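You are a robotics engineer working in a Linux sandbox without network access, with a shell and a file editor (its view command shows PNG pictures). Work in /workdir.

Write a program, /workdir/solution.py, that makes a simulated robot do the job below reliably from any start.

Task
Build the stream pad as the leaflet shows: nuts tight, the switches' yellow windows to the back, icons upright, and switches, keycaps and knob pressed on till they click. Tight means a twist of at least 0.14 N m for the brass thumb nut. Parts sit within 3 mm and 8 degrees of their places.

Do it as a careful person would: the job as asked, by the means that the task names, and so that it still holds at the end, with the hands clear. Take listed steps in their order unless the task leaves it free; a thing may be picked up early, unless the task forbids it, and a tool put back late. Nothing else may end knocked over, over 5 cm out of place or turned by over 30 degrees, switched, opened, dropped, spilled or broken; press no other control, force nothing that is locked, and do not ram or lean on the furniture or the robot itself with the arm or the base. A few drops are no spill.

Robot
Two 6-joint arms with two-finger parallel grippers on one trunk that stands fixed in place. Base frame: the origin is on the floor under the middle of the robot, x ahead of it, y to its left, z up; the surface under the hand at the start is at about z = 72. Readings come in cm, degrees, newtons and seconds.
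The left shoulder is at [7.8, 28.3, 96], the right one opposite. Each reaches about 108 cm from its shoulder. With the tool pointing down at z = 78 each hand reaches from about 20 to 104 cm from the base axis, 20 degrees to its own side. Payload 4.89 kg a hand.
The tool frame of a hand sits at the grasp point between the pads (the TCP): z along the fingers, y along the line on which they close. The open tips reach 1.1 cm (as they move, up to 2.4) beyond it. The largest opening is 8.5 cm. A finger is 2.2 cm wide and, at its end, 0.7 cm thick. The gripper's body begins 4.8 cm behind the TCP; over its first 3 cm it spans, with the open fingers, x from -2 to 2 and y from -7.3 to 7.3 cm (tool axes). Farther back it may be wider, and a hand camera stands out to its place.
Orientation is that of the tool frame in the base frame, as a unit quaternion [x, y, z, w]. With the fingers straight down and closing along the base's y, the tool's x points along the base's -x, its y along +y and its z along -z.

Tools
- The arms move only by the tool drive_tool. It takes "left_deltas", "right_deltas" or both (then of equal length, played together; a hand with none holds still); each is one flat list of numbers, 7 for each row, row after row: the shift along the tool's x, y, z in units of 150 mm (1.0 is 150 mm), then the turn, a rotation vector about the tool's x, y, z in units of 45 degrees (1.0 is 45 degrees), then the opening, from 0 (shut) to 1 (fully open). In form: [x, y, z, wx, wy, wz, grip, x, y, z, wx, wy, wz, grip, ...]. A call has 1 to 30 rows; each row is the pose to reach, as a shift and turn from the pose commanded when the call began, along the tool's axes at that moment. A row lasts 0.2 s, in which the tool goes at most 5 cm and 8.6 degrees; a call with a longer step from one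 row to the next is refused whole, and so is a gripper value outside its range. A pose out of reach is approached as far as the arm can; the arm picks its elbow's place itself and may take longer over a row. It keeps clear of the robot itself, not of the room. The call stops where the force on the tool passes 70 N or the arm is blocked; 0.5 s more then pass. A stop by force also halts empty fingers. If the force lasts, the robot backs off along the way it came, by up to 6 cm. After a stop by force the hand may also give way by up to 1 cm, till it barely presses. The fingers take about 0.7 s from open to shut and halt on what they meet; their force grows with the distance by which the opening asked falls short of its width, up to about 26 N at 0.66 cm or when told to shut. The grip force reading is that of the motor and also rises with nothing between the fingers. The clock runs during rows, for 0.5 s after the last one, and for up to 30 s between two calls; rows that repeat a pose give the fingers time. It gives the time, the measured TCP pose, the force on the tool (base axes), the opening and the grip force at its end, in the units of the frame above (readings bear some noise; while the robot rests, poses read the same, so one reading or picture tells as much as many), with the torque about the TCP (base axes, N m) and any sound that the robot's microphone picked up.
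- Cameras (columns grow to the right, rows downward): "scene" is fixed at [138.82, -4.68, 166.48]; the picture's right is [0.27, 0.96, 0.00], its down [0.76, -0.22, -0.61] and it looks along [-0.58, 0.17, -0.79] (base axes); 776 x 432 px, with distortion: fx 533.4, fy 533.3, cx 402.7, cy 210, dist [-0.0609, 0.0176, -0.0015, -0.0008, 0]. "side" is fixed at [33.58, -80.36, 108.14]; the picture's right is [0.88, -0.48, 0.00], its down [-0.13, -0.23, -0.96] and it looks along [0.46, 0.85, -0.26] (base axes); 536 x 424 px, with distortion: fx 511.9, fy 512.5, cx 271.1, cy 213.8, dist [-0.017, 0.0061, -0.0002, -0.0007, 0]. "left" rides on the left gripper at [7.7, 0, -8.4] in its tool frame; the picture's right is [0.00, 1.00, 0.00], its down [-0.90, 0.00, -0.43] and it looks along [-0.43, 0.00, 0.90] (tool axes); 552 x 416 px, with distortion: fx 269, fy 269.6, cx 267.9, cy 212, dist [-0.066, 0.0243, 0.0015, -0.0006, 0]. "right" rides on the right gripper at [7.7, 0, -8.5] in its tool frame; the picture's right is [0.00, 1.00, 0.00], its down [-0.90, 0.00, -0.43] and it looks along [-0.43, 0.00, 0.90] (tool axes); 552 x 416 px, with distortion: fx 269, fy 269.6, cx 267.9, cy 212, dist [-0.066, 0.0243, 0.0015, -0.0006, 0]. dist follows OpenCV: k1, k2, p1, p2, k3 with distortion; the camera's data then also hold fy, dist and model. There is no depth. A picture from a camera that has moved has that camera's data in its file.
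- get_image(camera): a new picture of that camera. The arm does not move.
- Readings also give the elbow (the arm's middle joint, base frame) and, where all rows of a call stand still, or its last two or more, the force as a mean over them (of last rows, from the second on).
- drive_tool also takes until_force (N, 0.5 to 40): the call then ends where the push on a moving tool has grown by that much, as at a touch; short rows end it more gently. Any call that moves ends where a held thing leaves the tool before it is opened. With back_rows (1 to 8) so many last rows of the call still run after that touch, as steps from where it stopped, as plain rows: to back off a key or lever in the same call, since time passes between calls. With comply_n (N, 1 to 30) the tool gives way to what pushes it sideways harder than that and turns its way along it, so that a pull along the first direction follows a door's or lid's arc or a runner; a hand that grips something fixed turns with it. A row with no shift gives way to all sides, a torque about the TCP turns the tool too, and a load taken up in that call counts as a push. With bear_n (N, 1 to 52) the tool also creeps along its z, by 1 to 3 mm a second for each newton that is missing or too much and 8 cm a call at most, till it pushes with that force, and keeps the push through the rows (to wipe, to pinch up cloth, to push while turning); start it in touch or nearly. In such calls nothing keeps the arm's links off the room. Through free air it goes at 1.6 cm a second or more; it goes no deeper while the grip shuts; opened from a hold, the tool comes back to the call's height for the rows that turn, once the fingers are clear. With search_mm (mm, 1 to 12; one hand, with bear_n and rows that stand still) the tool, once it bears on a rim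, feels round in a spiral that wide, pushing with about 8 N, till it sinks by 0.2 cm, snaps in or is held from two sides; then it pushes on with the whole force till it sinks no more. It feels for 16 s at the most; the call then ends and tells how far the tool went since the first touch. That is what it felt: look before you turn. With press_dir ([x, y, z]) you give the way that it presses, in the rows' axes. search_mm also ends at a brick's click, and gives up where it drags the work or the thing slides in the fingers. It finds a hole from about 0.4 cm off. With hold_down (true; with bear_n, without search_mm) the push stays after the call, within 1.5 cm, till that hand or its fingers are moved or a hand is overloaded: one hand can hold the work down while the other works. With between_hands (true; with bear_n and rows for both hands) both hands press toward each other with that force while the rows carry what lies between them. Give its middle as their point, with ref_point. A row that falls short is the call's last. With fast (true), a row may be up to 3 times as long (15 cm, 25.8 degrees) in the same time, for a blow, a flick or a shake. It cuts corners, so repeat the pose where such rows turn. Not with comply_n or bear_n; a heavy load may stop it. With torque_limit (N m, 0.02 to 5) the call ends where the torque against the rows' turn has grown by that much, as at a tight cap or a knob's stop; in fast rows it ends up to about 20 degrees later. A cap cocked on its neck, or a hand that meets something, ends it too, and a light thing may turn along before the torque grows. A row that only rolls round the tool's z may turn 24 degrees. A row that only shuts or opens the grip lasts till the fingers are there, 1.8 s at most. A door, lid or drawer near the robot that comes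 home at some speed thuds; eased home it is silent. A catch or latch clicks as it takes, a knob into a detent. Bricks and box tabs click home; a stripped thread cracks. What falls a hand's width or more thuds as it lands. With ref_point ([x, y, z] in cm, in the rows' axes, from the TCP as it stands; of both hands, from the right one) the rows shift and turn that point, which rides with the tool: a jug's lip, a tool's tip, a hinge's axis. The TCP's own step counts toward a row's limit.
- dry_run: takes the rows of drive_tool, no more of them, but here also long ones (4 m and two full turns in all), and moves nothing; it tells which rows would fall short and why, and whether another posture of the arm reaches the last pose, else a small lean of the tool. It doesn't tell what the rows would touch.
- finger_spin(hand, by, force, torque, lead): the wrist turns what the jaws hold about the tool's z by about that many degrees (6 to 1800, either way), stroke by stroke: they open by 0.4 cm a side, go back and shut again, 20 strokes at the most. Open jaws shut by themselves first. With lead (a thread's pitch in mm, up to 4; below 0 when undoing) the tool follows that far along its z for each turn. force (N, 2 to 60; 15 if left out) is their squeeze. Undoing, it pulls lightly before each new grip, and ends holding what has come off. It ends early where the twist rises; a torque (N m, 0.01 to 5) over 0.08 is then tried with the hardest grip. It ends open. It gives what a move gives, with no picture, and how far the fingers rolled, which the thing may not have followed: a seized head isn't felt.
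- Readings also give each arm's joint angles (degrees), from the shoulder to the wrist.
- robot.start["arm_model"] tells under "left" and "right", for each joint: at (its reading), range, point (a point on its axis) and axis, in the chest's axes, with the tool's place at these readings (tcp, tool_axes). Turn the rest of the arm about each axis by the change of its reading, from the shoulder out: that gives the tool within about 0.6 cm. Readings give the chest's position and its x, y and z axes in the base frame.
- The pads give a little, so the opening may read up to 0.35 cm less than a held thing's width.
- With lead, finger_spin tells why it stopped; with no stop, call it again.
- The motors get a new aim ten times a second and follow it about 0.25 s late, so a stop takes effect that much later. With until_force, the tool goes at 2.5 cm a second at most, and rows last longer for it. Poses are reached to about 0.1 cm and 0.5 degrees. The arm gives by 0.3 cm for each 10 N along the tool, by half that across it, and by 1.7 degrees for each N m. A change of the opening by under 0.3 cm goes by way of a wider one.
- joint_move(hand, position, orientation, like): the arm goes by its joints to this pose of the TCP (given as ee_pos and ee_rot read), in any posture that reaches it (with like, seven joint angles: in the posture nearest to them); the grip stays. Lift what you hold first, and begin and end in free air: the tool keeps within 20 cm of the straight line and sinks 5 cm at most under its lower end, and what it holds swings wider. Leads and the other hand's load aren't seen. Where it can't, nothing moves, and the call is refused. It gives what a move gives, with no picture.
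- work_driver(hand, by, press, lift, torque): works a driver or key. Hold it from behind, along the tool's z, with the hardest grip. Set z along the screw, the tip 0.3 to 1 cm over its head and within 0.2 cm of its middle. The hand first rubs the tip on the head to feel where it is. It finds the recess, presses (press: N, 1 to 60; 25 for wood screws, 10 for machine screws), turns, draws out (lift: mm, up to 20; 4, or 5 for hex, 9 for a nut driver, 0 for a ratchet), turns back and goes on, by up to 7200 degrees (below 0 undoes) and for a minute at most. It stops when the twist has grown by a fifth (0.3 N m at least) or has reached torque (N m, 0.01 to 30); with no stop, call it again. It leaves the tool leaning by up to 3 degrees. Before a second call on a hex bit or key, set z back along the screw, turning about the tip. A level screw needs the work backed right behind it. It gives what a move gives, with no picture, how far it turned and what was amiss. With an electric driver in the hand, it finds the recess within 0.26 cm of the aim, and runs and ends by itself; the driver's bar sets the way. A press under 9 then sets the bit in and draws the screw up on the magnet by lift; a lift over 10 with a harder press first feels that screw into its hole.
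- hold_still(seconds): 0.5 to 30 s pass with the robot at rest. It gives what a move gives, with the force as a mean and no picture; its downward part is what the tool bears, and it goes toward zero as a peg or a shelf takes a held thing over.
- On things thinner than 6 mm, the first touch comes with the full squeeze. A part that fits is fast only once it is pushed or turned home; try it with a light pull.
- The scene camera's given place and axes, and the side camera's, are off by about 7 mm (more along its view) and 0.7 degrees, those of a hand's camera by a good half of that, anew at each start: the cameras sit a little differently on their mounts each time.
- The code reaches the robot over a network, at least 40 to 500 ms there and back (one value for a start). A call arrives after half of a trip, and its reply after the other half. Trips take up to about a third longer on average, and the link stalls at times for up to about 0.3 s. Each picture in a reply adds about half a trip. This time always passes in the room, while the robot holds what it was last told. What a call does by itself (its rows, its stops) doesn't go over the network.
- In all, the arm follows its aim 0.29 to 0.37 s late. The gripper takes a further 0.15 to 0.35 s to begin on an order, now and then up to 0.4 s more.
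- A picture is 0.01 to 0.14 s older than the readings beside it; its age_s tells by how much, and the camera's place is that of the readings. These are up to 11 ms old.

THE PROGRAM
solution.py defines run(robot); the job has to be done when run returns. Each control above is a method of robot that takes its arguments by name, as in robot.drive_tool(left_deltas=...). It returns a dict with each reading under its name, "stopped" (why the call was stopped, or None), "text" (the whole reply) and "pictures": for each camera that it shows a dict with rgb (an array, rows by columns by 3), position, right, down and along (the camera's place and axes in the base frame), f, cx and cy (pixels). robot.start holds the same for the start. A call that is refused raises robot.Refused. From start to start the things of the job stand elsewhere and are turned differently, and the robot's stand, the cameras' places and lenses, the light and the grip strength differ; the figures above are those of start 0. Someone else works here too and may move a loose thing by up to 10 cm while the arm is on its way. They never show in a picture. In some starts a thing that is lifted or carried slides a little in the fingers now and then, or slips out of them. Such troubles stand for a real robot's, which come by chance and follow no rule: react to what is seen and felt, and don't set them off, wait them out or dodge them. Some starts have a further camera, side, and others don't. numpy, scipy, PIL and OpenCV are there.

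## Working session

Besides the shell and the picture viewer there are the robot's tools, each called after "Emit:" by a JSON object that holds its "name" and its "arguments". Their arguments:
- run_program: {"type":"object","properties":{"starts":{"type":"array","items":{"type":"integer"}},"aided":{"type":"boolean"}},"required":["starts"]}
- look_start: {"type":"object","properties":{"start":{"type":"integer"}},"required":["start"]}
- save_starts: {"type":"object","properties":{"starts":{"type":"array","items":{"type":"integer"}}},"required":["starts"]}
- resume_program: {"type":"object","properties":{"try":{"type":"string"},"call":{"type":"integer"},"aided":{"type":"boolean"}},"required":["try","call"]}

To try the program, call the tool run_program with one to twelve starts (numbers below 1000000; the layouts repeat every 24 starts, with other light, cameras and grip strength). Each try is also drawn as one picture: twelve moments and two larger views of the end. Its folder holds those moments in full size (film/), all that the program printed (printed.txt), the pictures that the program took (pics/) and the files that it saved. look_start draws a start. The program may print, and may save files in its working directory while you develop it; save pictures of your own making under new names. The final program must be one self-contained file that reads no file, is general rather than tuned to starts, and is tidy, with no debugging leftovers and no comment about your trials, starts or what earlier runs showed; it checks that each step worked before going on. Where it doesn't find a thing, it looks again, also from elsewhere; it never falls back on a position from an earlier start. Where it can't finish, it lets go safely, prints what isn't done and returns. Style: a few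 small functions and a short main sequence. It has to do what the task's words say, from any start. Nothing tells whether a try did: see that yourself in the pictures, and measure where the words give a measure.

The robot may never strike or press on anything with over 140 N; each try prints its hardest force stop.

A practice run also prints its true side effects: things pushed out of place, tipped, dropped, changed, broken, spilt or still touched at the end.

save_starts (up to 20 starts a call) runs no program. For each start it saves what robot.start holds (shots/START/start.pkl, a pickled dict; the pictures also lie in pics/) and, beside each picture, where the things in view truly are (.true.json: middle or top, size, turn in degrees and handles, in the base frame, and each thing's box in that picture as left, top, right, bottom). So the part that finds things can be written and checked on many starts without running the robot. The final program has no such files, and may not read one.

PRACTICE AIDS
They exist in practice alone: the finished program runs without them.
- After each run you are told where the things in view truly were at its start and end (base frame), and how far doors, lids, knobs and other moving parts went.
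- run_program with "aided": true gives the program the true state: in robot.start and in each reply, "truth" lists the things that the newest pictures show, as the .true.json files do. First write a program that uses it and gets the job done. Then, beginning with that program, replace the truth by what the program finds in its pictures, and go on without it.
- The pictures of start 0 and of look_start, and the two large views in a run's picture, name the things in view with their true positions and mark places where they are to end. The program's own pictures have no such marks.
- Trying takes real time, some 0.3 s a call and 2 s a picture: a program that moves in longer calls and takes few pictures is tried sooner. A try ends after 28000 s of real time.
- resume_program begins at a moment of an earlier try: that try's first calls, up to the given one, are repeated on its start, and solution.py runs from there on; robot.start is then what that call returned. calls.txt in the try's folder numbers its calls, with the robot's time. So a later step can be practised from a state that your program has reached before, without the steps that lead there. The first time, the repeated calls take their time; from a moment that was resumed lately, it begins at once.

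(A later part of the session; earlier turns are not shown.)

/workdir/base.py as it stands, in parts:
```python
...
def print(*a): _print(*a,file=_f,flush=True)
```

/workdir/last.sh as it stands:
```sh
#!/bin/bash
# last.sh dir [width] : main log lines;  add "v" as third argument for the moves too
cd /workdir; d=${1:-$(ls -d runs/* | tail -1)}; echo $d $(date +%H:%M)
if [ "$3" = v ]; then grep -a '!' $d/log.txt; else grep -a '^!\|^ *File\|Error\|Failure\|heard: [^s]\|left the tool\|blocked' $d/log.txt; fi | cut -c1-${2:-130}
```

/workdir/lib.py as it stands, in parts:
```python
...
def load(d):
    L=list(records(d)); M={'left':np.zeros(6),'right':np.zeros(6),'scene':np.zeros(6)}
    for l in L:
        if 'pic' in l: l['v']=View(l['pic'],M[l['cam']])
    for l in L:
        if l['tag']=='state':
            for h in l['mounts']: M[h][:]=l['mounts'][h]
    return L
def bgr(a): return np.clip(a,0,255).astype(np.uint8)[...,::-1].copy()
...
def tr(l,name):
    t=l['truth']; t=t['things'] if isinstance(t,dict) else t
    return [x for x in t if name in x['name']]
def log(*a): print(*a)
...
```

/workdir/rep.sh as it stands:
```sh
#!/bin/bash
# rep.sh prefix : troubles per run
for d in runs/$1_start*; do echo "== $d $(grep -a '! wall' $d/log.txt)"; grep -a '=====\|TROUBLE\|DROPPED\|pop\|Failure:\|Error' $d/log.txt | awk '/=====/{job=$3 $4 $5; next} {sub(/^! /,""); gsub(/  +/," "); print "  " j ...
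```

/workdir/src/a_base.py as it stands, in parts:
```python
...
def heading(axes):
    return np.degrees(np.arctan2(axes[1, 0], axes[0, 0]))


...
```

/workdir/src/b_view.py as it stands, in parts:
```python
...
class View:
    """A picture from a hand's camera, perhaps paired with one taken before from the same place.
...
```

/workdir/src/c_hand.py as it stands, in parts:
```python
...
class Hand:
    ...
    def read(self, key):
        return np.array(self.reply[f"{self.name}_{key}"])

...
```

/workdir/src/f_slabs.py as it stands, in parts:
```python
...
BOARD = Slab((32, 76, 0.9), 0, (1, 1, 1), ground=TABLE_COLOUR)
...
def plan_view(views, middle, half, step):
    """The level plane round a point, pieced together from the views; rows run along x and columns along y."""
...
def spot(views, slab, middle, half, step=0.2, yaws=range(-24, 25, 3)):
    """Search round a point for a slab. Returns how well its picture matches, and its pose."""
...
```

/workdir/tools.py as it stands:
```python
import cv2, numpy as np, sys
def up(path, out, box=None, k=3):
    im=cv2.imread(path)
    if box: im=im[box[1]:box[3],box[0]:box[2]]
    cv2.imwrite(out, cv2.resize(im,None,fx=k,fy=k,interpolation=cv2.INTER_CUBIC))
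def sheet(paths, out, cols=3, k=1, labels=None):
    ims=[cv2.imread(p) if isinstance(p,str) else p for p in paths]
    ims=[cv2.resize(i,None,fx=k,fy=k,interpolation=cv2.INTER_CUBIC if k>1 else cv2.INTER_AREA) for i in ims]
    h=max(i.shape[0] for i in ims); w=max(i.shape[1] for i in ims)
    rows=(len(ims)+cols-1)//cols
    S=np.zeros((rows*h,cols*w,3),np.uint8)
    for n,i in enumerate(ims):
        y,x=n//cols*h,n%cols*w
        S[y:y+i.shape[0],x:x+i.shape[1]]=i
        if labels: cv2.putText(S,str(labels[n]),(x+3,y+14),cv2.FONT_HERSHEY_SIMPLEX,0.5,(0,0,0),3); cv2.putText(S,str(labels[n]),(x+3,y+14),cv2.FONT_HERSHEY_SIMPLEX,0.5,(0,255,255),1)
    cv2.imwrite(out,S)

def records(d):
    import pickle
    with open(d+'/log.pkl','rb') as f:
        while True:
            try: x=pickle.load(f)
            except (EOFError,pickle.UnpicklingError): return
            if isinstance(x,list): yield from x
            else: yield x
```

```bash
cd /workdir && ./rep.sh 024 120
```

```text
== runs/024_start13 ! wall 4506 cpu 224
  nut: DROPPED nut [-4.55 4.49 0. ]
  switch(1.2,-1.2): DROPPED switch [0.74 7.97 0. ]
  switch(1.2,3.6): DROPPED switch [-3.09 -5.81 0. ]
  switch(1.2,3.6): TROUBLE it has been moved [ 74.28 -11.18 77.67]
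  switch(-1.2,-1.2): TROUBLE it slid in the fingers [78.62 -3.49 78.93]
  switch(-1.2,-1.2): TROUBLE it slid in the fingers [78.93 -3.4 78.94]
  switch(-1.2,-3.6): TROUBLE it slid in the fingers [78.94 -3.55 78.94]
  switch(-1.2,-3.6): TROUBLE it slid in the fingers [78.93 -3.59 78.9 ]
  switch(-1.2,-3.6): TROUBLE it slid in the fingers [78.84 -3.5 78.98]
  switch(-1.2,-3.6): TROUBLE it slid in the fingers [78.77 -3.58 78.85]
  green(-1.2,3.6): DROPPED green [ 4.83 -6.16 0. ]
  knob(1.2,-3.6):  if _time.time()-_T0>_CAP: raise TimeoutError('wall cap')
  knob(1.2,-3.6): TimeoutError: wall cap
== runs/024_start14 ! wall 562 cpu 19
  : TROUBLE it has been moved [71.53 44.21 77.29]
  : TROUBLE the grip missed [71.65 44.1 78.45]
  : TROUBLE the grip missed [72.17 44.16 78.48]
  : TROUBLE the grip missed [72.02 44.11 78.42]
  : TROUBLE the grip missed [72.25 44.01 78.68]
  : TROUBLE the grip missed [72.34 43.96 78.34]
  : TROUBLE the grip missed [72.42 44.2 78.29]
  : TROUBLE the grip missed [72.29 43.88 78.39]
  : <run_path>.Failure: the grip missed
== runs/024_start15 ! wall 3643 cpu 125
  switch(1.2,-1.2): DROPPED switch [-1.22 -2.83 0. ]
  switch(-1.2,-1.2): TROUBLE it slid in the fingers [92.66 16.53 78.85]
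  green(-1.2,3.6): TROUBLE it slipped out of the fingers [68.48 -0.1 81.81]
  green(-1.2,3.6): DROPPED green [ 0.84 -7.57 0. ]
  blue(-1.2,1.2): TROUBLE it slipped out of the fingers [ 73.05 -17.1 82.67]
  blue(-1.2,1.2): TROUBLE the grip missed [75.19 -7.65 78.99]
  blue(-1.2,1.2): TROUBLE the grip missed [75.47 -7.53 78.93]
== runs/024_start16 ! wall 1001 cpu 25
  : TROUBLE it slipped out of the fingers [75.92 1.73 80.91]
  : TROUBLE the layer doesn't lie flat on the pad [77.46 3.69 84.28]
  : TROUBLE a piece of the pad isn't to be seen [91.41 3.79 82.71]
  : TROUBLE a piece of the pad isn't to be seen [88.46 -1.97 82.77]
  : TROUBLE a piece of the pad isn't to be seen [91.41 5.37 82.76]
  : TROUBLE a piece of the pad isn't to be seen [91.29 5.22 82.73]
  : TROUBLE a piece of the pad isn't to be seen [88.32 -2.03 82.71]
  : TROUBLE a piece of the pad isn't to be seen [88.38 -1.93 82.78]
  : <run_path>.Failure: a piece of the pad isn't to be seen
== runs/024_start17 ! wall 2700 cpu 49
  green(-1.2,3.6): DROPPED green [2.21 1.42 0. ]
== runs/024_start18 ! wall 2950 cpu 61
  switch(-1.2,3.6): TROUBLE it slid in the fingers [75.54 16.41 79.1 ]
  purple(-1.2,-1.2): DROPPED purple [2.21 1.42 0. ]
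== runs/024_start19 ! wall 3667 cpu 129
  switch(1.2,3.6): DROPPED switch [-1.33 -6.6 0. ]
  switch(-1.2,3.6): DROPPED switch [-3.19 0.4 0. ]
  green(-1.2,3.6): DROPPED green [4.55 9.22 0. ]
  blue(-1.2,1.2): DROPPED blue [3.14 3.45 0. ]
  blue(-1.2,1.2): 1017 ! l t1915 [69.93 -2.06 79.17] F [-0.1 0. 0.2] w 1.91 heard: pop
  blue(-1.2,1.2): TROUBLE a switch popped out [72.07 -2.56 83.01]
  blue(-1.2,1.2): 1039 ! l t1947 [69.92 -2.07 79.01] F [-2.1 -3.1 6. ] w 1.53 heard: pop, snap
  blue(-1.2,1.2): 1040 ! l t1948 [69.88 -2.05 81.39] F [ 0.2 0.1 -0.2] w 1.53 heard: pop
  blue(-1.2,1.2): 1059 ! l t1979 [69.96 0.15 78.64] F [1.3 1.7 4.5] w 2.02 heard: pop
  blue(-1.2,1.2): 1060 ! l t1980 [69.82 -0.02 81.01] F [-0.2 -0.4 -0.3] w 1.54 heard: pop
  blue(-1.2,1.2): 1080 ! l t2011 [69.85 0.33 80.33] F [-0.7 -0.4 -0.7] w 1.45 heard: pop
  blue(-1.2,1.2): TROUBLE a part on the pad doesn't click [69.86 -6.97 80.37]
  blue(-1.2,1.2): TROUBLE the grip missed [69.74 0.81 80.63]
  blue(-1.2,1.2): TROUBLE the grip missed [70.23 0.59 80.63]
  blue(-1.2,1.2): TROUBLE no way to grip the switch [71.86 -2.21 82.99]
  blue(-1.2,1.2): TROUBLE the grip missed [69.87 0.79 79.72]
  blue(-1.2,1.2): 1198 ! l t2219 {'until_force': 4} [70.3 0.78 78.29] F [-1. -0.8 0.3] w 2.0 STOP heard: pop
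  blue(-1.2,1.2): TROUBLE the fingers met something on the way down [70.12 0.74 80.3 ]
  blue(-1.2,1.2): <run_path>.Failure: the fingers met something on the way down
== runs/024_start20 ! wall 3205 cpu 127
  switch(1.2,1.2): DROPPED switch [-4.71 -4.15 0. ]
  switch(-1.2,3.6): TROUBLE it has been moved [ 63.03 -24.46 77.79]
  switch(-1.2,3.6): DROPPED switch [1.48 0.13 0. ]
  switch(-1.2,1.2): TROUBLE it has been moved [ 72.09 -10.12 77.67]
  switch(-1.2,1.2): TROUBLE it has been moved [71.7 -9.78 77.09]
  blue(-1.2,1.2): TROUBLE the grip missed [78.56 14.48 78.98]
  blue(-1.2,1.2): TROUBLE the grip missed [ 81.6 -33.52 77.85]
  blue(-1.2,1.2): TROUBLE the grip missed [ 81.61 -33.46 77.93]
  blue(-1.2,1.2): TROUBLE the grip missed [ 81.58 -33.19 78.27]
  blue(-1.2,1.2): TROUBLE the grip missed [ 81.58 -33.88 78.11]
== runs/024_start21 ! wall 3285 cpu 123
  : TROUBLE it slipped out of the fingers [77.53 4.47 79.87]
  switch(-1.2,3.6): TROUBLE it slipped out of the fingers [ 83.07 -15.64 79.38]
  switch(-1.2,-3.6): TROUBLE it slipped out of the fingers [71.04 -3.43 80.75]
  green(-1.2,3.6): TROUBLE it slipped out of the fingers [ 77.42 -13.42 78.69]
  blue(-1.2,1.2): DROPPED blue [-1.17 -7.41 0. ]
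== runs/024_start22 ! wall 848 cpu 21
  : DROPPED layer 0.40
  : DROPPED layer 0.33
  : TROUBLE the grip missed [81.35 10.44 79.09]
  : TROUBLE the grip missed [81.06 10.38 79.66]
  : TROUBLE the grip missed [81.05 10.41 78.99]
  : TROUBLE the grip missed [81. 10.54 79.1 ]
  : TROUBLE the grip missed [81.36 8.57 79.65]
  : TROUBLE the grip missed [81.22 14.34 78.62]
  : TROUBLE the grip missed [81.7 10.31 78.72]
  : <run_path>.Failure: the grip missed
== runs/024_start23 ! wall 3190 cpu 95
  switch(-1.2,3.6): DROPPED switch [-0.59 -0.84 0. ]
  switch(-1.2,3.6): TROUBLE left hand: stopped in row 1 (left hand): the held thing left the tool; the commanded pose is now the measured on
  switch(-1.2,3.6): DROPPED switch [ 3.1 -10.06 0. ]
  green(-1.2,3.6): DROPPED green [-5.42 1.36 0. ]
  knob(1.2,-3.6): TROUBLE the knob won't go in [ 75.69 -13.45 79.45]
== runs/024_start24 ! wall 4254 cpu 187
  switch(1.2,1.2): TROUBLE it slipped out of the fingers [87.34 2.04 78.11]
  switch(1.2,1.2): TROUBLE it slipped out of the fingers [ 74.23 -14.87 79.42]
  switch(1.2,1.2): TROUBLE right hand: stopped in row 1 (right hand): the held thing left the tool; the commanded pose is now the measured 
  switch(1.2,1.2): DROPPED switch [2.81 5.55 0. ]
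  switch(1.2,1.2): TROUBLE it slipped out of the fingers [77.41 2.91 80.79]
  switch(1.2,1.2): TROUBLE it slipped out of the fingers [73.86 17.86 78.01]
  yellow(1.2,-1.2): DROPPED yellow [ 1.92 -2.78 0. ]
  red(1.2,3.6): TROUBLE the grip missed [ 70.89 -34.06 78.91]
  purple(-1.2,-1.2): DROPPED purple [2.55 6.62 0. ]
  pink(-1.2,-3.6): TROUBLE it slipped out of the fingers [74.97 -1.84 82.97]
  pink(-1.2,-3.6): TROUBLE the grip missed [84.89 7.83 78.79]
```

```bash
cd /workdir && ./last.sh runs/024_start14 200 v | head -70
```

```text
runs/024_start14 05:18
! board [80.61  8.52 72.87] [80.69  8.9  72.87] -0.03779050801681952
! checkpoint 51
! locate 0.41 [76.07  8.93 74.47] [0.   0.   1.31]
!   level 0.49 free 0.56 [ 0.02 -0.17 -0.05] [-0.04  0.98  1.23]
!   level 0.51 free 0.53 [ 0.01 -0.08 -0.05] [-0.12  0.99  1.2 ]
! locate 0.51 [71.53 42.23 74.01] [0.   0.   1.21]
66 ! l t103  [71.5  44.28 78.57] F [0.4 1.1 0.4] w 7.0 
! TROUBLE it has been moved [71.53 44.21 77.29]
69 ! l t107  [76.06  7.6  83.19] F [ 0.   0.  -0.5] w 8.54 
! locate 0.36 [76.08  9.56 74.47] [0.   0.   1.36]
!   level 0.50 free 0.52 [ 0.01 -0.23  0.01] [0.24 0.52 1.23]
!   level 0.48 free 0.50 [-0.01  0.64  0.02] [0.14 0.52 1.2 ]
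! locate 0.5 [71.65 42.2  74.01] [0.  0.  1.2]
81 ! l t123  [71.63 44.18 78.56] F [ 0.2 -0.2  0.4] w 7.01 
84 ! l t126 {'until_force': 4} [71.69 44.21 75.59] F [-0.4  0.5 -0.1] w 7.01 
86 ! l t131  [71.74 44.21 76.39] F [-5.2 -0.1 19.8] w 0.0 
87 ! l t133  [71.76 44.21 76.51] F [-0.6  0.5  1.7] w 1.0 
! TROUBLE the grip missed [71.65 44.1  78.45]
89 ! l t137  [75.84  8.21 82.98] F [-0.3 -0.2  0. ] w 8.48 
! locate 0.49 [76.09  9.54 74.47] [0.   0.   1.35]
!   level 0.48 free 0.51 [ 0.01  0.01 -0.08] [0.09 0.17 0.72]
!   level 0.48 free 0.51 [ 0.01  0.08 -0.08] [-0.02  0.18  0.71]
! locate 0.48 [71.91 42.18 74.01] [0.   0.   0.59]
101 ! l t151  [71.99 44.12 78.67] F [-0.3 -0.6  0.7] w 7.0 
106 ! l t156 {'until_force': 4} [71.86 44.13 75.66] F [-0.1  0.7 -0.8] w 7.0 
109 ! l t161  [72.02 44.21 76.38] F [-4.7 -0.3 17.8] w 0.02 
110 ! l t163  [72.03 44.2  76.49] F [0.6 0.  1.3] w 0.98 
! TROUBLE the grip missed [72.17 44.16 78.48]
112 ! l t168  [75.83  8.28 83.08] F [-0.4 -0.2  0.5] w 8.52 
! locate 0.45 [76.1   9.58 74.47] [0.   0.   1.43]
!   level 0.51 free 0.52 [ 0.01 -0.12 -0.02] [-0.01  0.54  0.2 ]
!   level 0.50 free 0.52 [ 0.01 -0.15 -0.02] [0.01 0.54 0.21]
! locate 0.51 [72.13 42.11 74.01] [0.  0.  0.2]
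124 ! l t181  [72.23 44.22 78.54] F [-0.4 -0.4  0.2] w 7.02 
128 ! l t185 {'until_force': 4} [72.38 44.08 75.61] F [ 0.7 -0.4  0.4] w 7.02 
131 ! l t190  [72.05 44.09 76.39] F [-6.1 -0.5 18.4] w 0.0 
132 ! l t193  [72.08 44.07 76.45] F [-0.2 -0.4  1.2] w 1.01 
! TROUBLE the grip missed [72.02 44.11 78.42]
134 ! l t197  [76.09  8.23 83.3 ] F [-0.2 -0.2 -0.7] w 8.5 
! locate 0.36 [76.12  9.58 74.47] [0.   0.   1.36]
!   level 0.52 free 0.53 [ 0.01  0.01 -0.03] [-0.05  0.64  0.2 ]
!   level 0.52 free 0.51 [ 0.01  0.52 -0.03] [-0.06  0.69  0.21]
! locate 0.52 [72.13 41.95 74.01] [0.  0.  0.2]
146 ! l t212  [72.12 44.11 78.48] F [-0.4  0.2 -0.1] w 7.01 
149 ! l t216 {'until_force': 4} [72.2  43.81 75.66] F [0.4 0.5 0.1] w 7.01 
151 ! l t219  [72.23 43.97 76.39] F [-4.1  0.5 18.7] w 0.0 
152 ! l t222  [72.23 43.95 76.48] F [-0.2  0.   0.8] w 0.98 
! TROUBLE the grip missed [72.25 44.01 78.68]
154 ! l t226  [76.05  8.22 83.06] F [ 0.7  0.5 -0.8] w 8.48 
! locate 0.49 [76.09  9.57 74.47] [0.   0.   1.35]
!   level 0.50 free 0.52 [ 0.   -0.03  0.03] [0.11 0.94 0.02]
!   level 0.49 free 0.52 [-0.   -0.21  0.03] [0.15 0.95 0.03]
! locate 0.5 [72.2  41.97 74.01] [0.   0.   0.04]
166 ! l t240  [72.22 44.   78.49] F [ 0.2 -1.2 -0.6] w 6.99 
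169 ! l t243 {'until_force': 4} [72.38 44.   75.65] F [ 0.2  1.3 -0.2] w 6.99 
171 ! l t247  [72.23 43.99 76.39] F [-6.2  0.1 19.6] w 0.0 
172 ! l t249  [72.22 43.98 76.48] F [-0.7  1.2  0.6] w 1.03 
! TROUBLE the grip missed [72.34 43.96 78.34]
174 ! l t253  [76.22  8.1  83.41] F [ 0.5 -0.3 -0.3] w 8.5 
! locate 0.38 [76.11  9.55 74.47] [0.  0.  1.4]
!   level 0.51 free 0.54 [ 0.01  0.   -0.03] [ 0.29  0.79 -0.09]
!   level 0.51 free 0.54 [ 0.01 -0.19 -0.03] [ 0.32  0.78 -0.08]
! locate 0.51 [72.27 41.97 74.01] [ 0.    0.   -0.18]
186 ! l t266  [72.42 44.08 78.52] F [-0.8  0.2 -0.7] w 6.98 
189 ! l t270 {'until_force': 4} [72.37 43.88 75.72] F [ 0.3 -0.1 -0.1] w 6.98 
191 ! l t273  [72.33 43.95 76.4 ] F [-3.5  0.1 16.2] w 0.0 
192 ! l t275  [72.33 43.95 76.47] F [-1.2  0.2  3.9] w 1.0 
! TROUBLE the grip missed [72.42 44.2  78.29]
194 ! l t280  [75.87  8.29 83.13] F [ 0.2 -0.6  0. ] w 8.52 
```

```bash
cd /workdir && cat > t31.py <<'E'
from lib import *
L=load('runs/024_start14')
P=[l for l in L if 'v' in l and 51<l['n']<82]
for l in P: print(l['n'],[(x['name'],x['centre'],x['yaw'],x.get('size')) for x in tr(l,'circ')+tr(l,'foam')+tr(l,'plate')+tr(l,'PCB')] )
sheet([bgr(l['v'].rgb) for l in P if l['n'] in range(58,68)],'tmp/a.png',2,1.3,[l['n'] for l in P if l['n'] in range(58,68)])
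E
OMP_NUM_THREADS=1 python3 t31.py
```

```text
55 [('pad circuit board', [71.7, 39.5, 74.8], -90.0, [16.0, 5.4, 1.8]), ('plate foam', [80.7, 39.5, 74.1], -90.0, [16.0, 5.4, 0.3]), ('plate foam', [80.7, 39.5, 74.1], -90.0, [16.0, 5.4, 0.3]), ('switch plate', [89.7, 39.5, 74.0], -90.0, [16.0, 5.4, 0.2])]
57 [('pad circuit board', [71.7, 39.5, 74.8], -90.0, [16.0, 5.4, 1.8]), ('plate foam', [80.7, 39.5, 74.1], -90.0, [16.0, 5.4, 0.3]), ('plate foam', [80.7, 39.5, 74.1], -90.0, [16.0, 5.4, 0.3]), ('switch plate', [89.7, 39.5, 74.0], -90.0, [16.0, 5.4, 0.2])]
59 [('pad circuit board', [71.7, 39.5, 74.8], -90.0, [16.0, 5.4, 1.8]), ('plate foam', [80.7, 39.5, 74.1], -90.0, [16.0, 5.4, 0.3]), ('plate foam', [80.7, 39.5, 74.1], -90.0, [16.0, 5.4, 0.3]), ('switch plate', [89.7, 39.5, 74.0], -90.0, [16.0, 5.4, 0.2])]
61 [('pad circuit board', [71.7, 39.5, 74.8], -90.0, [16.0, 5.4, 1.8]), ('plate foam', [80.7, 39.5, 74.1], -90.0, [16.0, 5.4, 0.3]), ('plate foam', [80.7, 39.5, 74.1], -90.0, [16.0, 5.4, 0.3]), ('switch plate', [89.7, 39.5, 74.0], -90.0, [16.0, 5.4, 0.2])]
63 [('pad circuit board', [71.7, 39.5, 74.8], -90.0, [16.0, 5.4, 1.8]), ('plate foam', [80.7, 39.5, 74.1], -90.0, [16.0, 5.4, 0.3]), ('plate foam', [80.7, 39.5, 74.1], -90.0, [16.0, 5.4, 0.3]), ('switch plate', [89.7, 39.5, 74.0], -90.0, [16.0, 5.4, 0.2])]
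65 [('pad circuit board', [71.7, 39.5, 74.8], -90.0, [16.0, 5.4, 1.8]), ('plate foam', [80.7, 39.5, 74.1], -90.0, [16.0, 5.4, 0.3]), ('plate foam', [80.7, 39.5, 74.1], -90.0, [16.0, 5.4, 0.3]), ('switch plate', [89.7, 39.5, 74.0], -90.0, [16.0, 5.4, 0.2])]
68 [('pad circuit board', [71.7, 39.5, 74.8], -90.0, [16.0, 5.4, 1.8]), ('plate foam', [80.7, 39.5, 74.1], -90.0, [16.0, 5.4, 0.3]), ('plate foam', [80.7, 39.5, 74.1], -90.0, [16.0, 5.4, 0.3]), ('switch plate', [89.7, 39.5, 74.0], -90.0, [16.0, 5.4, 0.2])]
70 [('pad circuit board', [71.7, 39.5, 74.8], -90.0, [16.0, 5.4, 1.8]), ('plate foam', [80.7, 39.5, 74.1], -90.0, [16.0, 5.4, 0.3]), ('plate foam', [80.7, 39.5, 74.1], -90.0, [16.0, 5.4, 0.3]), ('switch plate', [89.7, 39.5, 74.0], -90.0, [16.0, 5.4, 0.2])]
72 [('pad circuit board', [71.7, 39.5, 74.8], -90.0, [16.0, 5.4, 1.8]), ('plate foam', [80.7, 39.5, 74.1], -90.0, [16.0, 5.4, 0.3]), ('plate foam', [80.7, 39.5, 74.1], -90.0, [16.0, 5.4, 0.3]), ('switch plate', [89.7, 39.5, 74.0], -90.0, [16.0, 5.4, 0.2])]
74 [('pad circuit board', [71.7, 39.5, 74.8], -90.0, [16.0, 5.4, 1.8]), ('plate foam', [80.7, 39.5, 74.1], -90.0, [16.0, 5.4, 0.3]), ('plate foam', [80.7, 39.5, 74.1], -90.0, [16.0, 5.4, 0.3]), ('switch plate', [89.7, 39.5, 74.0], -90.0, [16.0, 5.4, 0.2])]
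76 [('pad circuit board', [71.7, 39.5, 74.8], -90.0, [16.0, 5.4, 1.8]), ('plate foam', [80.7, 39.5, 74.1], -90.0, [16.0, 5.4, 0.3]), ('plate foam', [80.7, 39.5, 74.1], -90.0, [16.0, 5.4, 0.3]), ('switch plate', [89.7, 39.5, 74.0], -90.0, [16.0, 5.4, 0.2])]
78 [('pad circuit board', [71.7, 39.5, 74.8], -90.0, [16.0, 5.4, 1.8]), ('plate foam', [80.7, 39.5, 74.1], -90.0, [16.0, 5.4, 0.3]), ('plate foam', [80.7, 39.5, 74.1], -90.0, [16.0, 5.4, 0.3]), ('switch plate', [89.7, 39.5, 74.0], -90.0, [16.0, 5.4, 0.2])]
80 [('pad circuit board', [71.7, 39.5, 74.8], -90.0, [16.0, 5.4, 1.8]), ('plate foam', [80.7, 39.5, 74.1], -90.0, [16.0, 5.4, 0.3]), ('plate foam', [80.7, 39.5, 74.1], -90.0, [16.0, 5.4, 0.3]), ('switch plate', [89.7, 39.5, 74.0], -90.0, [16.0, 5.4, 0.2])]
```

View /workdir/tmp/a.png

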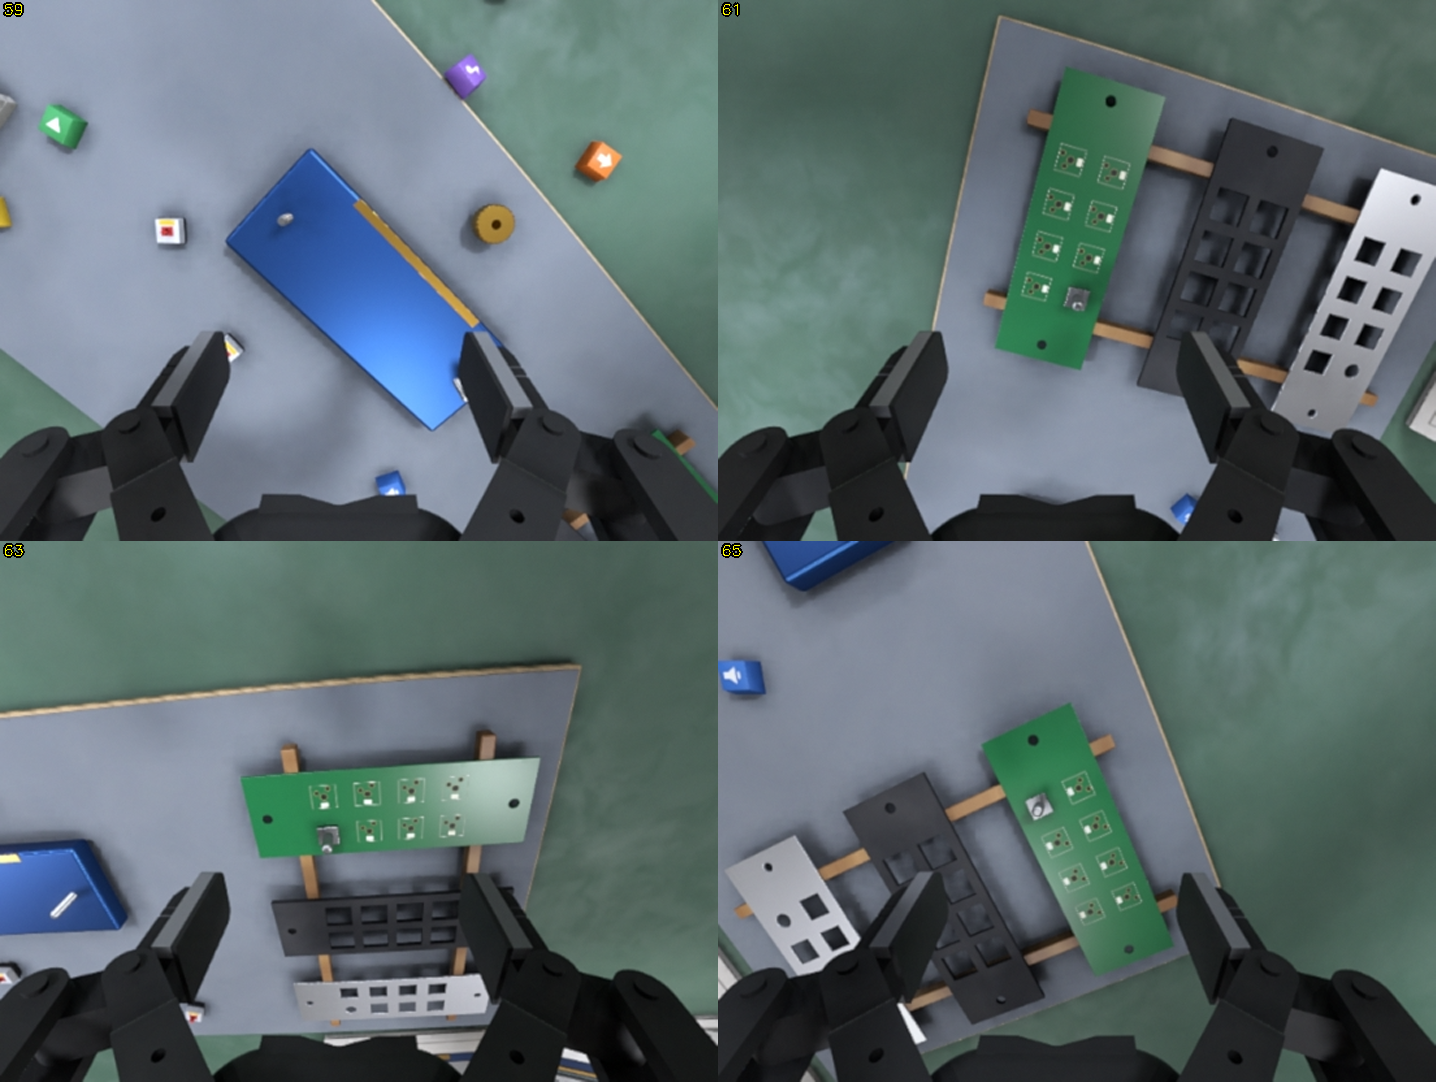

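```bash
cd /workdir && head -75 runs/024_start14/log.txt | cut -c1-150; for d in runs/024_start*; do echo $d $(grep -a '! board' $d/log.txt) "|" $(grep -a '! locate' $d/log.txt | head -2); done
```

```text
1   l t2  [55.67 50.41 97.9 ] F [-0.4  0.1  0.2] w 8.51 
2   r t5  [ 79.99 -10.43  87.81] F [ 0.1 -0.2 -1.1] w 8.53 
3 pic right
4   r t6  [ 80.17 -24.34  87.54] F [ 1.  -0.3  0. ] w 8.53 
5 pic right
6   r t8  [ 79.76 -38.23  87.45] F [0.3 0.2 0.4] w 8.53 
7 pic right
8   r t11  [ 80.19 -52.29  87.66] F [ 0.1  0.6 -0.3] w 8.53 
9 pic right
10   r t13  [ 55.83 -50.13  97.88] F [ 1.1 -0.9 -0.2] w 8.53 
11   l t17  [80.38  3.48 87.96] F [ 0.3 -0.1  0.1] w 8.51 
12 pic left
13   l t18  [80.12 17.71 87.94] F [-0.9 -0.3  0.8] w 8.51 
14 pic left
15   l t20  [80.1  31.71 87.95] F [ 0.2  0.6 -0.4] w 8.51 
16 pic left
17   l t23  [79.94 45.53 87.89] F [ 0.9 -0.2  0.6] w 8.51 
18 pic left
19   l t25  [80.14 59.15 87.85] F [0.5 0.2 0.1] w 8.51 
20 pic left
21   l t29  [87.62 36.67 83.46] F [-0.5  0.7 -0.4] w 8.51 
22 pic left
23   l t32  [85.46 31.02 81.97] F [ 0.3 -0.6 -0.2] w 8.51 
24 pic left
25   l t35  [87.35 36.1  83.53] F [-0.2 -0.1  0.9] w 8.51 
26 pic left
27   l t37  [88.77 37.72 83.32] F [-0.3  0.1  0.2] w 8.51 
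28 pic left
29   l t39  [88.74 32.43 83.43] F [-0.6  1.1  0.2] w 8.51 
30 pic left
31   l t41  [87.41 37.17 83.18] F [ 0.  -0.3  0. ] w 8.51 
32 pic left
33   l t45  [56.02 50.57 97.96] F [-0.3  0.   0.1] w 8.51 
34   r t47  [ 87.32 -20.71  83.51] F [ 0.   1.3 -0.2] w 8.53 
35 pic right
36   r t51  [ 87.73 -27.36  82.36] F [0.2 0.2 0.5] w 8.53 
37 pic right
38   r t53  [ 83.68 -22.62  83.45] F [-0.6  0.3  0.4] w 8.53 
39 pic right
40   r t56  [ 86.77 -20.57  83.18] F [0.7 0.  0. ] w 8.53 
41 pic right
42   r t58  [ 86.1  -25.55  83.3 ] F [ 0.5 -0.5  0.2] w 8.53 
43 pic right
44   r t60  [ 83.24 -21.48  83.24] F [0.7 1.2 0.1] w 8.53 
45 pic right
! board [80.61  8.52 72.87] [80.69  8.9  72.87] -0.03779050801681952
46   r t65  [ 86.93 -23.11  82.7 ] F [-0.4 -0.1  0.9] w 8.53 
47 pic right
48   r t67  [ 85.1  -22.3   82.59] F [ 0.1 -0.1  0.1] w 8.53 
49 pic right
50   r t70  [ 86.35 -20.69  82.72] F [ 0.  -0.4 -0.8] w 8.53 
51 pic right
! checkpoint 51
52   r t84  [ 86.32 -20.68  82.87] F [-1.2 -0.6  0.4] w 8.53 
53   r t86  [ 55.66 -50.12  97.69] F [ 0.1 -0.5 -1.3] w 8.53 
54   l t89  [75.95  7.57 82.96] F [0.  0.5 1.3] w 8.51 
55 pic left
56   l t91  [75.04  9.47 83.19] F [-0.2 -0.5  0. ] w 8.51 
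57 pic left
58   l t94  [77.19  9.81 83.15] F [-0.2 -0.8 -0.2] w 8.51 
59 pic left
! locate 0.41 [76.07  8.93 74.47] [0.   0.   1.31]
60   l t96  [72.2  35.69 82.8 ] F [-0.2  0.6  0.7] w 8.51 
61 pic left
62   l t99  [70.54 37.05 82.74] F [-0.1  0.   0.2] w 8.51 
63 pic left
64   l t101  [72.41 38.16 82.83] F [-0.2 -1.  -0.2] w 8.51 
65 pic left
!   level 0.49 free 0.56 [ 0.02 -0.17 -0.05] [-0.04  0.98  1.23]
!   level 0.51 free 0.53 [ 0.01 -0.08 -0.05] [-0.12  0.99  1.2 ]
! locate 0.51 [71.53 42.23 74.01] [0.   0.   1.21]
66 ! l t103  [71.5  44.28 78.57] F [0.4 1.1 0.4] w 7.0 
67   l t104  [71.61 44.17 77.35] F [ 0.  -0.4 -1. ] w 7.0 
68 pic left
! TROUBLE it has been moved [71.53 44.21 77.29]
runs/024_start13 ! board [80.79 11.55 72.84] [80.9 11.49 72.84] -0.10577817452765274 | ! locate 0.62 [76.19 11.44 74.44] [ 0. 0. -0.32] ! locate 0.93 [71.78 39.43 73.98] [ 0. 0. -0.39]
runs/024_start14 ! board [80.61 8.52 72.87] [80.69 8.9 72.87] -0.03779050801681952 | ! locate 0.41 [76.07 8.93 74.47] [0. 0. 1.31] ! locate 0.51 [71.53 42.23 74.01] [0. 0. 1.21]
runs/024_start15 ! board [85.79 16.56 72.85] [85.86 16.47 72.85] 0.0023431418015822936 | ! locate 0.56 [81.22 16.46 74.45] [0. 0. 0.16] ! locate 0.93 [76.8 44.46 73.99] [0. 0. 0.01]
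runs/024_start16 ! board [80.64 1.68 72.86] [80.62 1.57 72.86] -0.21513201648617408 | ! locate 0.64 [76.1 1.61 74.46] [ 0. 0. -0.19] ! locate 0.93 [71.68 29.57 74. ] [ 0. 0. -0.29]
runs/024_start17 ! board [80.69 1.44 72.87] [80.65 1.33 72.87] -0.016487183910828554 | ! locate 0.56 [76.09 1.42 74.47] [ 0. 0. -0.45] ! locate 0.95 [71.68 29.39 74.01] [ 0. 0. -0.54]
runs/024_start18 ! board [80.63 1.55 72.87] [80.53 1.45 72.87] 0.10633818662212678 | ! locate 0.6 [76.04 1.5 74.47] [ 0. 0. -0.07] ! locate 0.95 [71.63 29.49 74.01] [ 0. 0. -0.15]
runs/024_start19 ! board [75.67 -3.52 72.84] [75.67 -3.64 72.84] 0.271302732309947 | ! locate 0.59 [71.1 -3.57 74.44] [ 0. 0. -0.16] ! locate 0.93 [66.65 24.4 73.98] [ 0. 0. -0.2]
runs/024_start20 ! board [75.75 6.55 72.87] [75.8 6.42 72.87] -0.06719686705452661 | ! locate 0.69 [71.2 6.45 74.47] [ 0. 0. -0.69] ! locate 0.92 [66.76 34.46 74.01] [ 0. 0. -0.67]
runs/024_start21 ! board [80.62 1.54 72.85] [80.49 1.48 72.85] 0.12643843726026704 | ! locate 0.61 [76.02 1.49 74.45] [0. 0. 0.51] ! locate 0.81 [71.6 29.48 73.99] [0. 0. 0.46]
runs/024_start22 ! board [80.63 1.53 72.88] [80.54 1.47 72.88] 0.0874603488452469 | ! locate 0.6 [76.04 1.48 74.48] [ 0. 0. -0.05] ! locate 0.87 [71.63 29.46 74.02] [ 0. 0. -0.19]
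runs/024_start23 ! board [80.77 1.55 72.84] [80.71 1.5 72.84] 0.09710280963656717 | ! locate 0.56 [76.21 1.47 74.44] [ 0. 0. -0.] ! locate 0.94 [71.79 29.44 73.98] [0. 0. 0.01]
runs/024_start24 ! board [80.59 1.67 72.89] [80.49 1.58 72.89] 0.0480996758410757 | ! locate 0.51 [76.07 1.61 74.49] [0. 0. 1.01] ! locate 0.87 [71.65 29.6 74.03] [0. 0. 0.76]
```

```bash
cd /workdir && cat > t31.py <<'E'
from lib import *
import glob
for d in sorted(glob.glob('runs/024_start*')):
    V=[]
    for l in records(d):
        if 'pic' in l:
            V.append(View(l['pic'],np.zeros(6)))
            if len(V)==9: break
    m,p=spot(V, BOARD, np.array([80, 5, 72.9]), (30, 58), 0.3)
    print(d,round(m,2),p[0],heading(p[1]),open(d+'/log.txt',errors='ignore').read().split('! board')[1][:45])
    if d.endswith('14'):
        cv2.imwrite('tmp/a.png',cv2.resize(bgr(plan_view(V,np.array([80,5,72.9]),(30,58),.3)*125),None,fx=3,fy=3))
E
OMP_NUM_THREADS=1 python3 t31.py
```

```text
runs/024_start13 0.25 [80.9 11.3 72.9] 0.0  [80.79 11.55 72.84] [80.9  11.49 72.84] -0.1
runs/024_start14 0.25 [80.3  6.8 72.9] 0.0  [80.61  8.52 72.87] [80.69  8.9  72.87] -0.0
runs/024_start15 0.26 [86.  16.4 72.9] 0.0  [85.79 16.56 72.85] [85.86 16.47 72.85] 0.00
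runs/024_start16 0.24 [80.6  1.4 72.9] 0.0  [80.64  1.68 72.86] [80.62  1.57 72.86] -0.2
runs/024_start17 0.28 [80.6  1.4 72.9] 0.0  [80.69  1.44 72.87] [80.65  1.33 72.87] -0.0
runs/024_start18 0.28 [80.9  1.4 72.9] 0.0  [80.63  1.55 72.87] [80.53  1.45 72.87] 0.10
runs/024_start19 0.31 [75.8 -3.7 72.9] 0.0  [75.67 -3.52 72.84] [75.67 -3.64 72.84] 0.27
runs/024_start20 0.27 [75.8  6.8 72.9] 0.0  [75.75  6.55 72.87] [75.8   6.42 72.87] -0.0
runs/024_start21 0.25 [80.6  2.  72.9] 0.0  [80.62  1.54 72.85] [80.49  1.48 72.85] 0.12
runs/024_start22 0.24 [80.6  1.1 72.9] 0.0  [80.63  1.53 72.88] [80.54  1.47 72.88] 0.08
runs/024_start23 0.28 [80.3  1.1 72.9] 0.0  [80.77  1.55 72.84] [80.71  1.5  72.84] 0.09
runs/024_start24 0.29 [80.9  1.7 72.9] 0.0  [80.59  1.67 72.89] [80.49  1.58 72.89] 0.04
```

View /workdir/tmp/a.png

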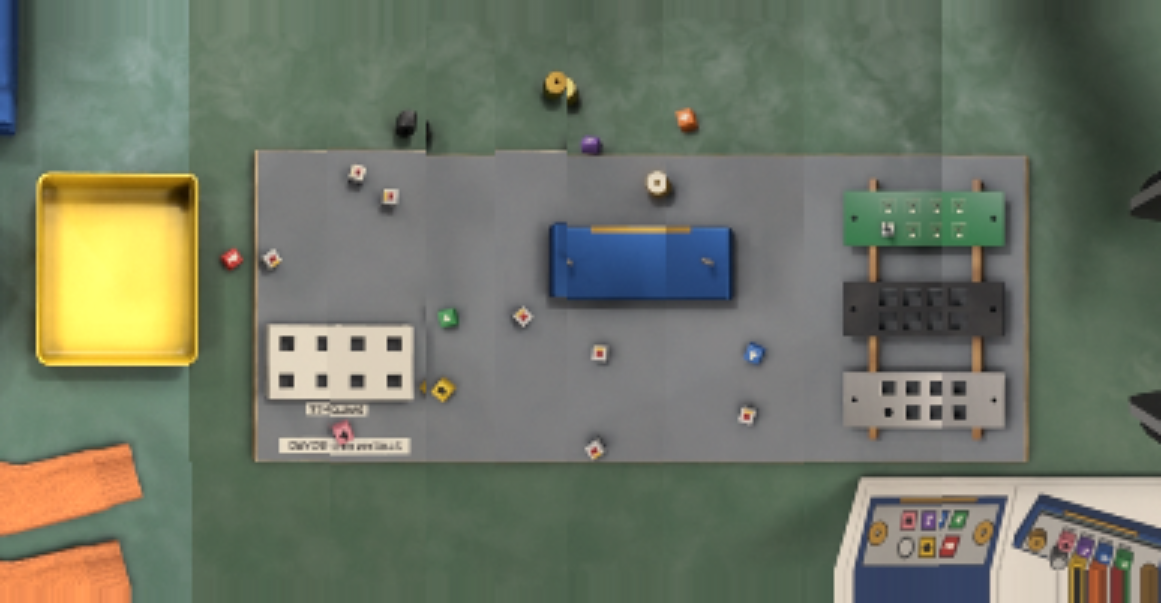

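```bash
cd /workdir && ./last.sh runs/024_start16 170 v | head -64; cat > t32.py <<'E'
from lib import *
L=load('runs/024_start16')
P=[l for l in L if 'v' in l and 70<l['n']<135]
for l in P: print(l['n'],[(x['name'],x['centre'],x['yaw'],x.get('tilt')) for x in tr(l,'circ')] )
sheet([bgr(l['v'].rgb) for l in P[:12]],'tmp/a.png',4,.8,[l['n'] for l in P[:12]])
E
OMP_NUM_THREADS=1 python3 t32.py
```

```text
runs/024_start16 05:19
! board [80.64  1.68 72.86] [80.62  1.57 72.86] -0.21513201648617408
! checkpoint 51
! locate 0.64 [76.1   1.61 74.46] [ 0.    0.   -0.19]
!   level 0.93 free 0.93 [ 0.01 -0.01 -0.01] [ 0.09  0.37 -0.26]
!   level 0.93 free 0.93 [ 0.01 -0.01 -0.01] [ 0.09  0.36 -0.27]
! locate 0.93 [71.68 29.57 74.  ] [ 0.    0.   -0.29]
66 ! l t113  [71.7  29.52 78.66] F [-0.5  0.4 -0.1] w 7.06 
69 ! l t117 {'until_force': 4} [71.63 29.52 75.74] F [ 0.5 -0.2  0.1] w 7.06 
71 ! l t121  [71.63 29.5  75.57] F [ 1.   0.2 -0.4] w 5.39 
74 ! l t126  [75.91  1.67 80.97] F [ 0.4 -0.3  0.8] w 0.03 STOP stopped in row 6 (left hand): the held thing left the tool; the commanded pose is now the measured one
! TROUBLE it slipped out of the fingers [75.92  1.73 80.91]
75 ! l t129  [75.87  0.25 83.14] F [1.1 0.2 0.9] w 8.54 
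! locate 0.46 [76.1   1.57 74.46] [ 0.   0.  -0.5]
!   level 0.14 free 0.19 [ 0.1   0.41 -0.14] [-6.48  3.02 -2.98]
!   level 0.19 free 0.34 [-0.1   0.68  0.04] [ 0.01  7.05 -0.23]
! locate 0.34 [75.33  2.94 74.03] [ 0.01  7.05 -0.23]
87 ! l t146  [75.48  3.01 78.83] F [-0.7  0.6 -0.5] w 7.01 
91 ! l t151 {'until_force': 4} [75.61  2.83 76.55] F [-1.1  0.3  1.1] w 7.01 STOP
93 ! l t155  [75.7   2.82 76.86] F [ 0.3 -0.9  5.1] w 5.47 
! in hand 0.37 [0.78 0.26 0.23] [ 4.27 -0.03  2.98]
102 ! l t168 {'until_force': 5} [76.43  2.5  77.5 ] F [ 0.3  0.1 -0.9] w 5.45 
! height [ 0.02  0.07 -0.13]
103 ! l t170  [76.43  2.5  77.5 ] F [-0.1  0.   0.7] w 6.88 
105 ! l t174  [75.94  0.25 83.27] F [-0.7 -0.3 -0.1] w 8.52 
!   level 0.22 free 0.25 [-0.01  0.06 -0.07] [-3.52  2.52  0.56]
!   level 0.25 free 0.20 [-0.18  0.43  0.2 ] [-2.62 -6.56  3.54]
! locate 0.25 [75.96  1.03 74.62] [0.   0.   1.03]
!   level 0.23 free 0.88 [0.04 0.66 2.66] [ 7.87 -0.64 -2.43]
!   level 0.34 free 0.88 [-0.16  0.08  2.66] [ 7.87 -0.67 -2.43]
!   level 0.25 free 0.88 [-0.05 -0.47  2.66] [ 7.88 -0.64 -2.43]
!   level 0.27 free 0.88 [-0.1   0.13  1.56] [ 7.88 -0.64 -2.43]
!   level 0.31 free 0.89 [-0.11 -0.46  1.56] [ 7.88 -0.63 -2.43]
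!   level 0.23 free 0.88 [ 0.   -0.27  1.56] [ 7.87 -0.63 -2.43]
!   level 0.44 free 0.89 [-0.05 -0.18  0.36] [ 7.86 -0.64 -2.43]
!   level 0.29 free 0.88 [-0.05 -0.66  0.36] [ 7.87 -0.63 -2.43]
!   level 0.54 free 0.89 [-0.02 -0.06  0.36] [ 7.87 -0.64 -2.43]
!   level 0.49 free 0.89 [ 0.08 -0.   -0.74] [ 7.86 -0.66 -2.43]
!   level 0.34 free 0.44 [-0.13 -0.42  0.88] [-5.43  2.65 -4.09]
!   level 0.49 free 0.88 [ 0.08  0.08 -0.74] [ 7.88 -0.63 -2.43]
! searched 0.89 [76.39  2.84 75.72] [ 7.86 -0.66 -2.43]
!   level 0.87 free 0.88 [ 0.    0.   -0.01] [ 7.78 -0.51 -2.48]
!   level 0.87 free 0.87 [ 0.    0.   -0.01] [ 7.77 -0.5  -2.48]
! locate 0.87 [76.38  2.84 75.72] [ 7.86 -0.66 -2.47]
! TROUBLE the layer doesn't lie flat on the pad [77.46  3.69 84.28]
! locate 0.0 [76.08  1.59 74.46] [0.   0.   0.13]
! searched 0.0 [88.23 -8.47 74.46] [ 0.   0.  -0.1]
! locate 0.0 [88.4  -8.46 74.46] [0.   0.   2.82]
! searched 0.0 [92.44  3.38 74.46] [ 0.    0.   -0.21]
! locate 0.0 [92.6   2.71 74.46] [ 0.    0.   -0.28]
! searched 0.0 [92.63  1.76 74.46] [ 0.    0.   -0.17]
! locate 0.0 [92.65  1.64 74.46] [ 0.    0.   -1.99]
! TROUBLE a piece of the pad isn't to be seen [91.41  3.79 82.71]
! locate 0.0 [76.1   1.6  74.46] [0.   0.   0.14]
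! searched 0.0 [83.26 21.02 74.46] [ 0.    0.   30.68]
! locate 0.0 [83.13 21.13 74.46] [ 0.    0.   32.51]
! searched 0.0 [92.43  3.42 74.46] [ 0.    0.   -0.26]
! locate 0.0 [92.63 14.95 74.46] [ 0.    0.   -0.27]
! searched 0.0 [89.45 -4.14 74.46] [  0.     0.   -22.74]
! locate 0.0 [89.81 -3.8  74.46] [  0.     0.   -22.01]
! TROUBLE a piece of the pad isn't to be seen [88.46 -1.97 82.77]
! locate 0.0 [76.08  1.62 74.46] [0.   0.   0.12]
! searched 0.0 [ 86.19 -25.88  74.46] [0.   0.   3.58]
! locate 0.0 [ 86.3  -26.03  74.46] [0.   0.   5.98]
76 [('pad circuit board', [76.2, 3.1, 76.6], -88.0, 8)]
78 [('pad circuit board', [76.2, 3.1, 76.6], -88.0, 8)]
80 [('pad circuit board', [76.2, 3.1, 76.6], -88.0, 8)]
82 [('pad circuit board', [76.2, 3.1, 76.6], -88.0, 8)]
84 [('pad circuit board', [76.2, 3.1, 76.6], -88.0, 8)]
86 [('pad circuit board', [76.2, 3.1, 76.6], -88.0, 8)]
90 [('pad circuit board', [76.1, 3.1, 76.6], -88.0, 8)]
97 [('pad circuit board', [76.1, 1.7, 80.6], -88.0, 10)]
106 [('pad circuit board', [76.4, 2.7, 76.5], -92.0, 8)]
108 [('pad circuit board', [76.4, 2.7, 76.5], -92.0, 8)]
110 [('pad circuit board', [76.4, 2.7, 76.5], -92.0, 8)]
112 [('pad circuit board', [76.4, 2.7, 76.5], -92.0, 8)]
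114 [('pad circuit board', [76.4, 2.7, 76.5], -92.0, 8)]
116 [('pad circuit board', [76.4, 2.7, 76.5], -92.0, 8)]
118 [('pad circuit board', [76.4, 2.7, 76.5], -92.0, 8)]
120 [('pad circuit board', [76.4, 2.7, 76.5], -92.0, 8)]
122 [('pad circuit board', [76.4, 2.7, 76.5], -92.0, 8)]
124 [('pad circuit board', [76.4, 2.7, 76.5], -92.0, 8)]
126 [('pad circuit board', [76.4, 2.7, 76.5], -92.0, 8)]
128 [('pad circuit board', [76.4, 2.7, 76.5], -92.0, 8)]
130 [('pad circuit board', [76.4, 2.7, 76.5], -92.0, 8)]
132 [('pad circuit board', [76.4, 2.7, 76.5], -92.0, 8)]
134 [('pad circuit board', [76.4, 2.7, 76.5], -92.0, 8)]
```

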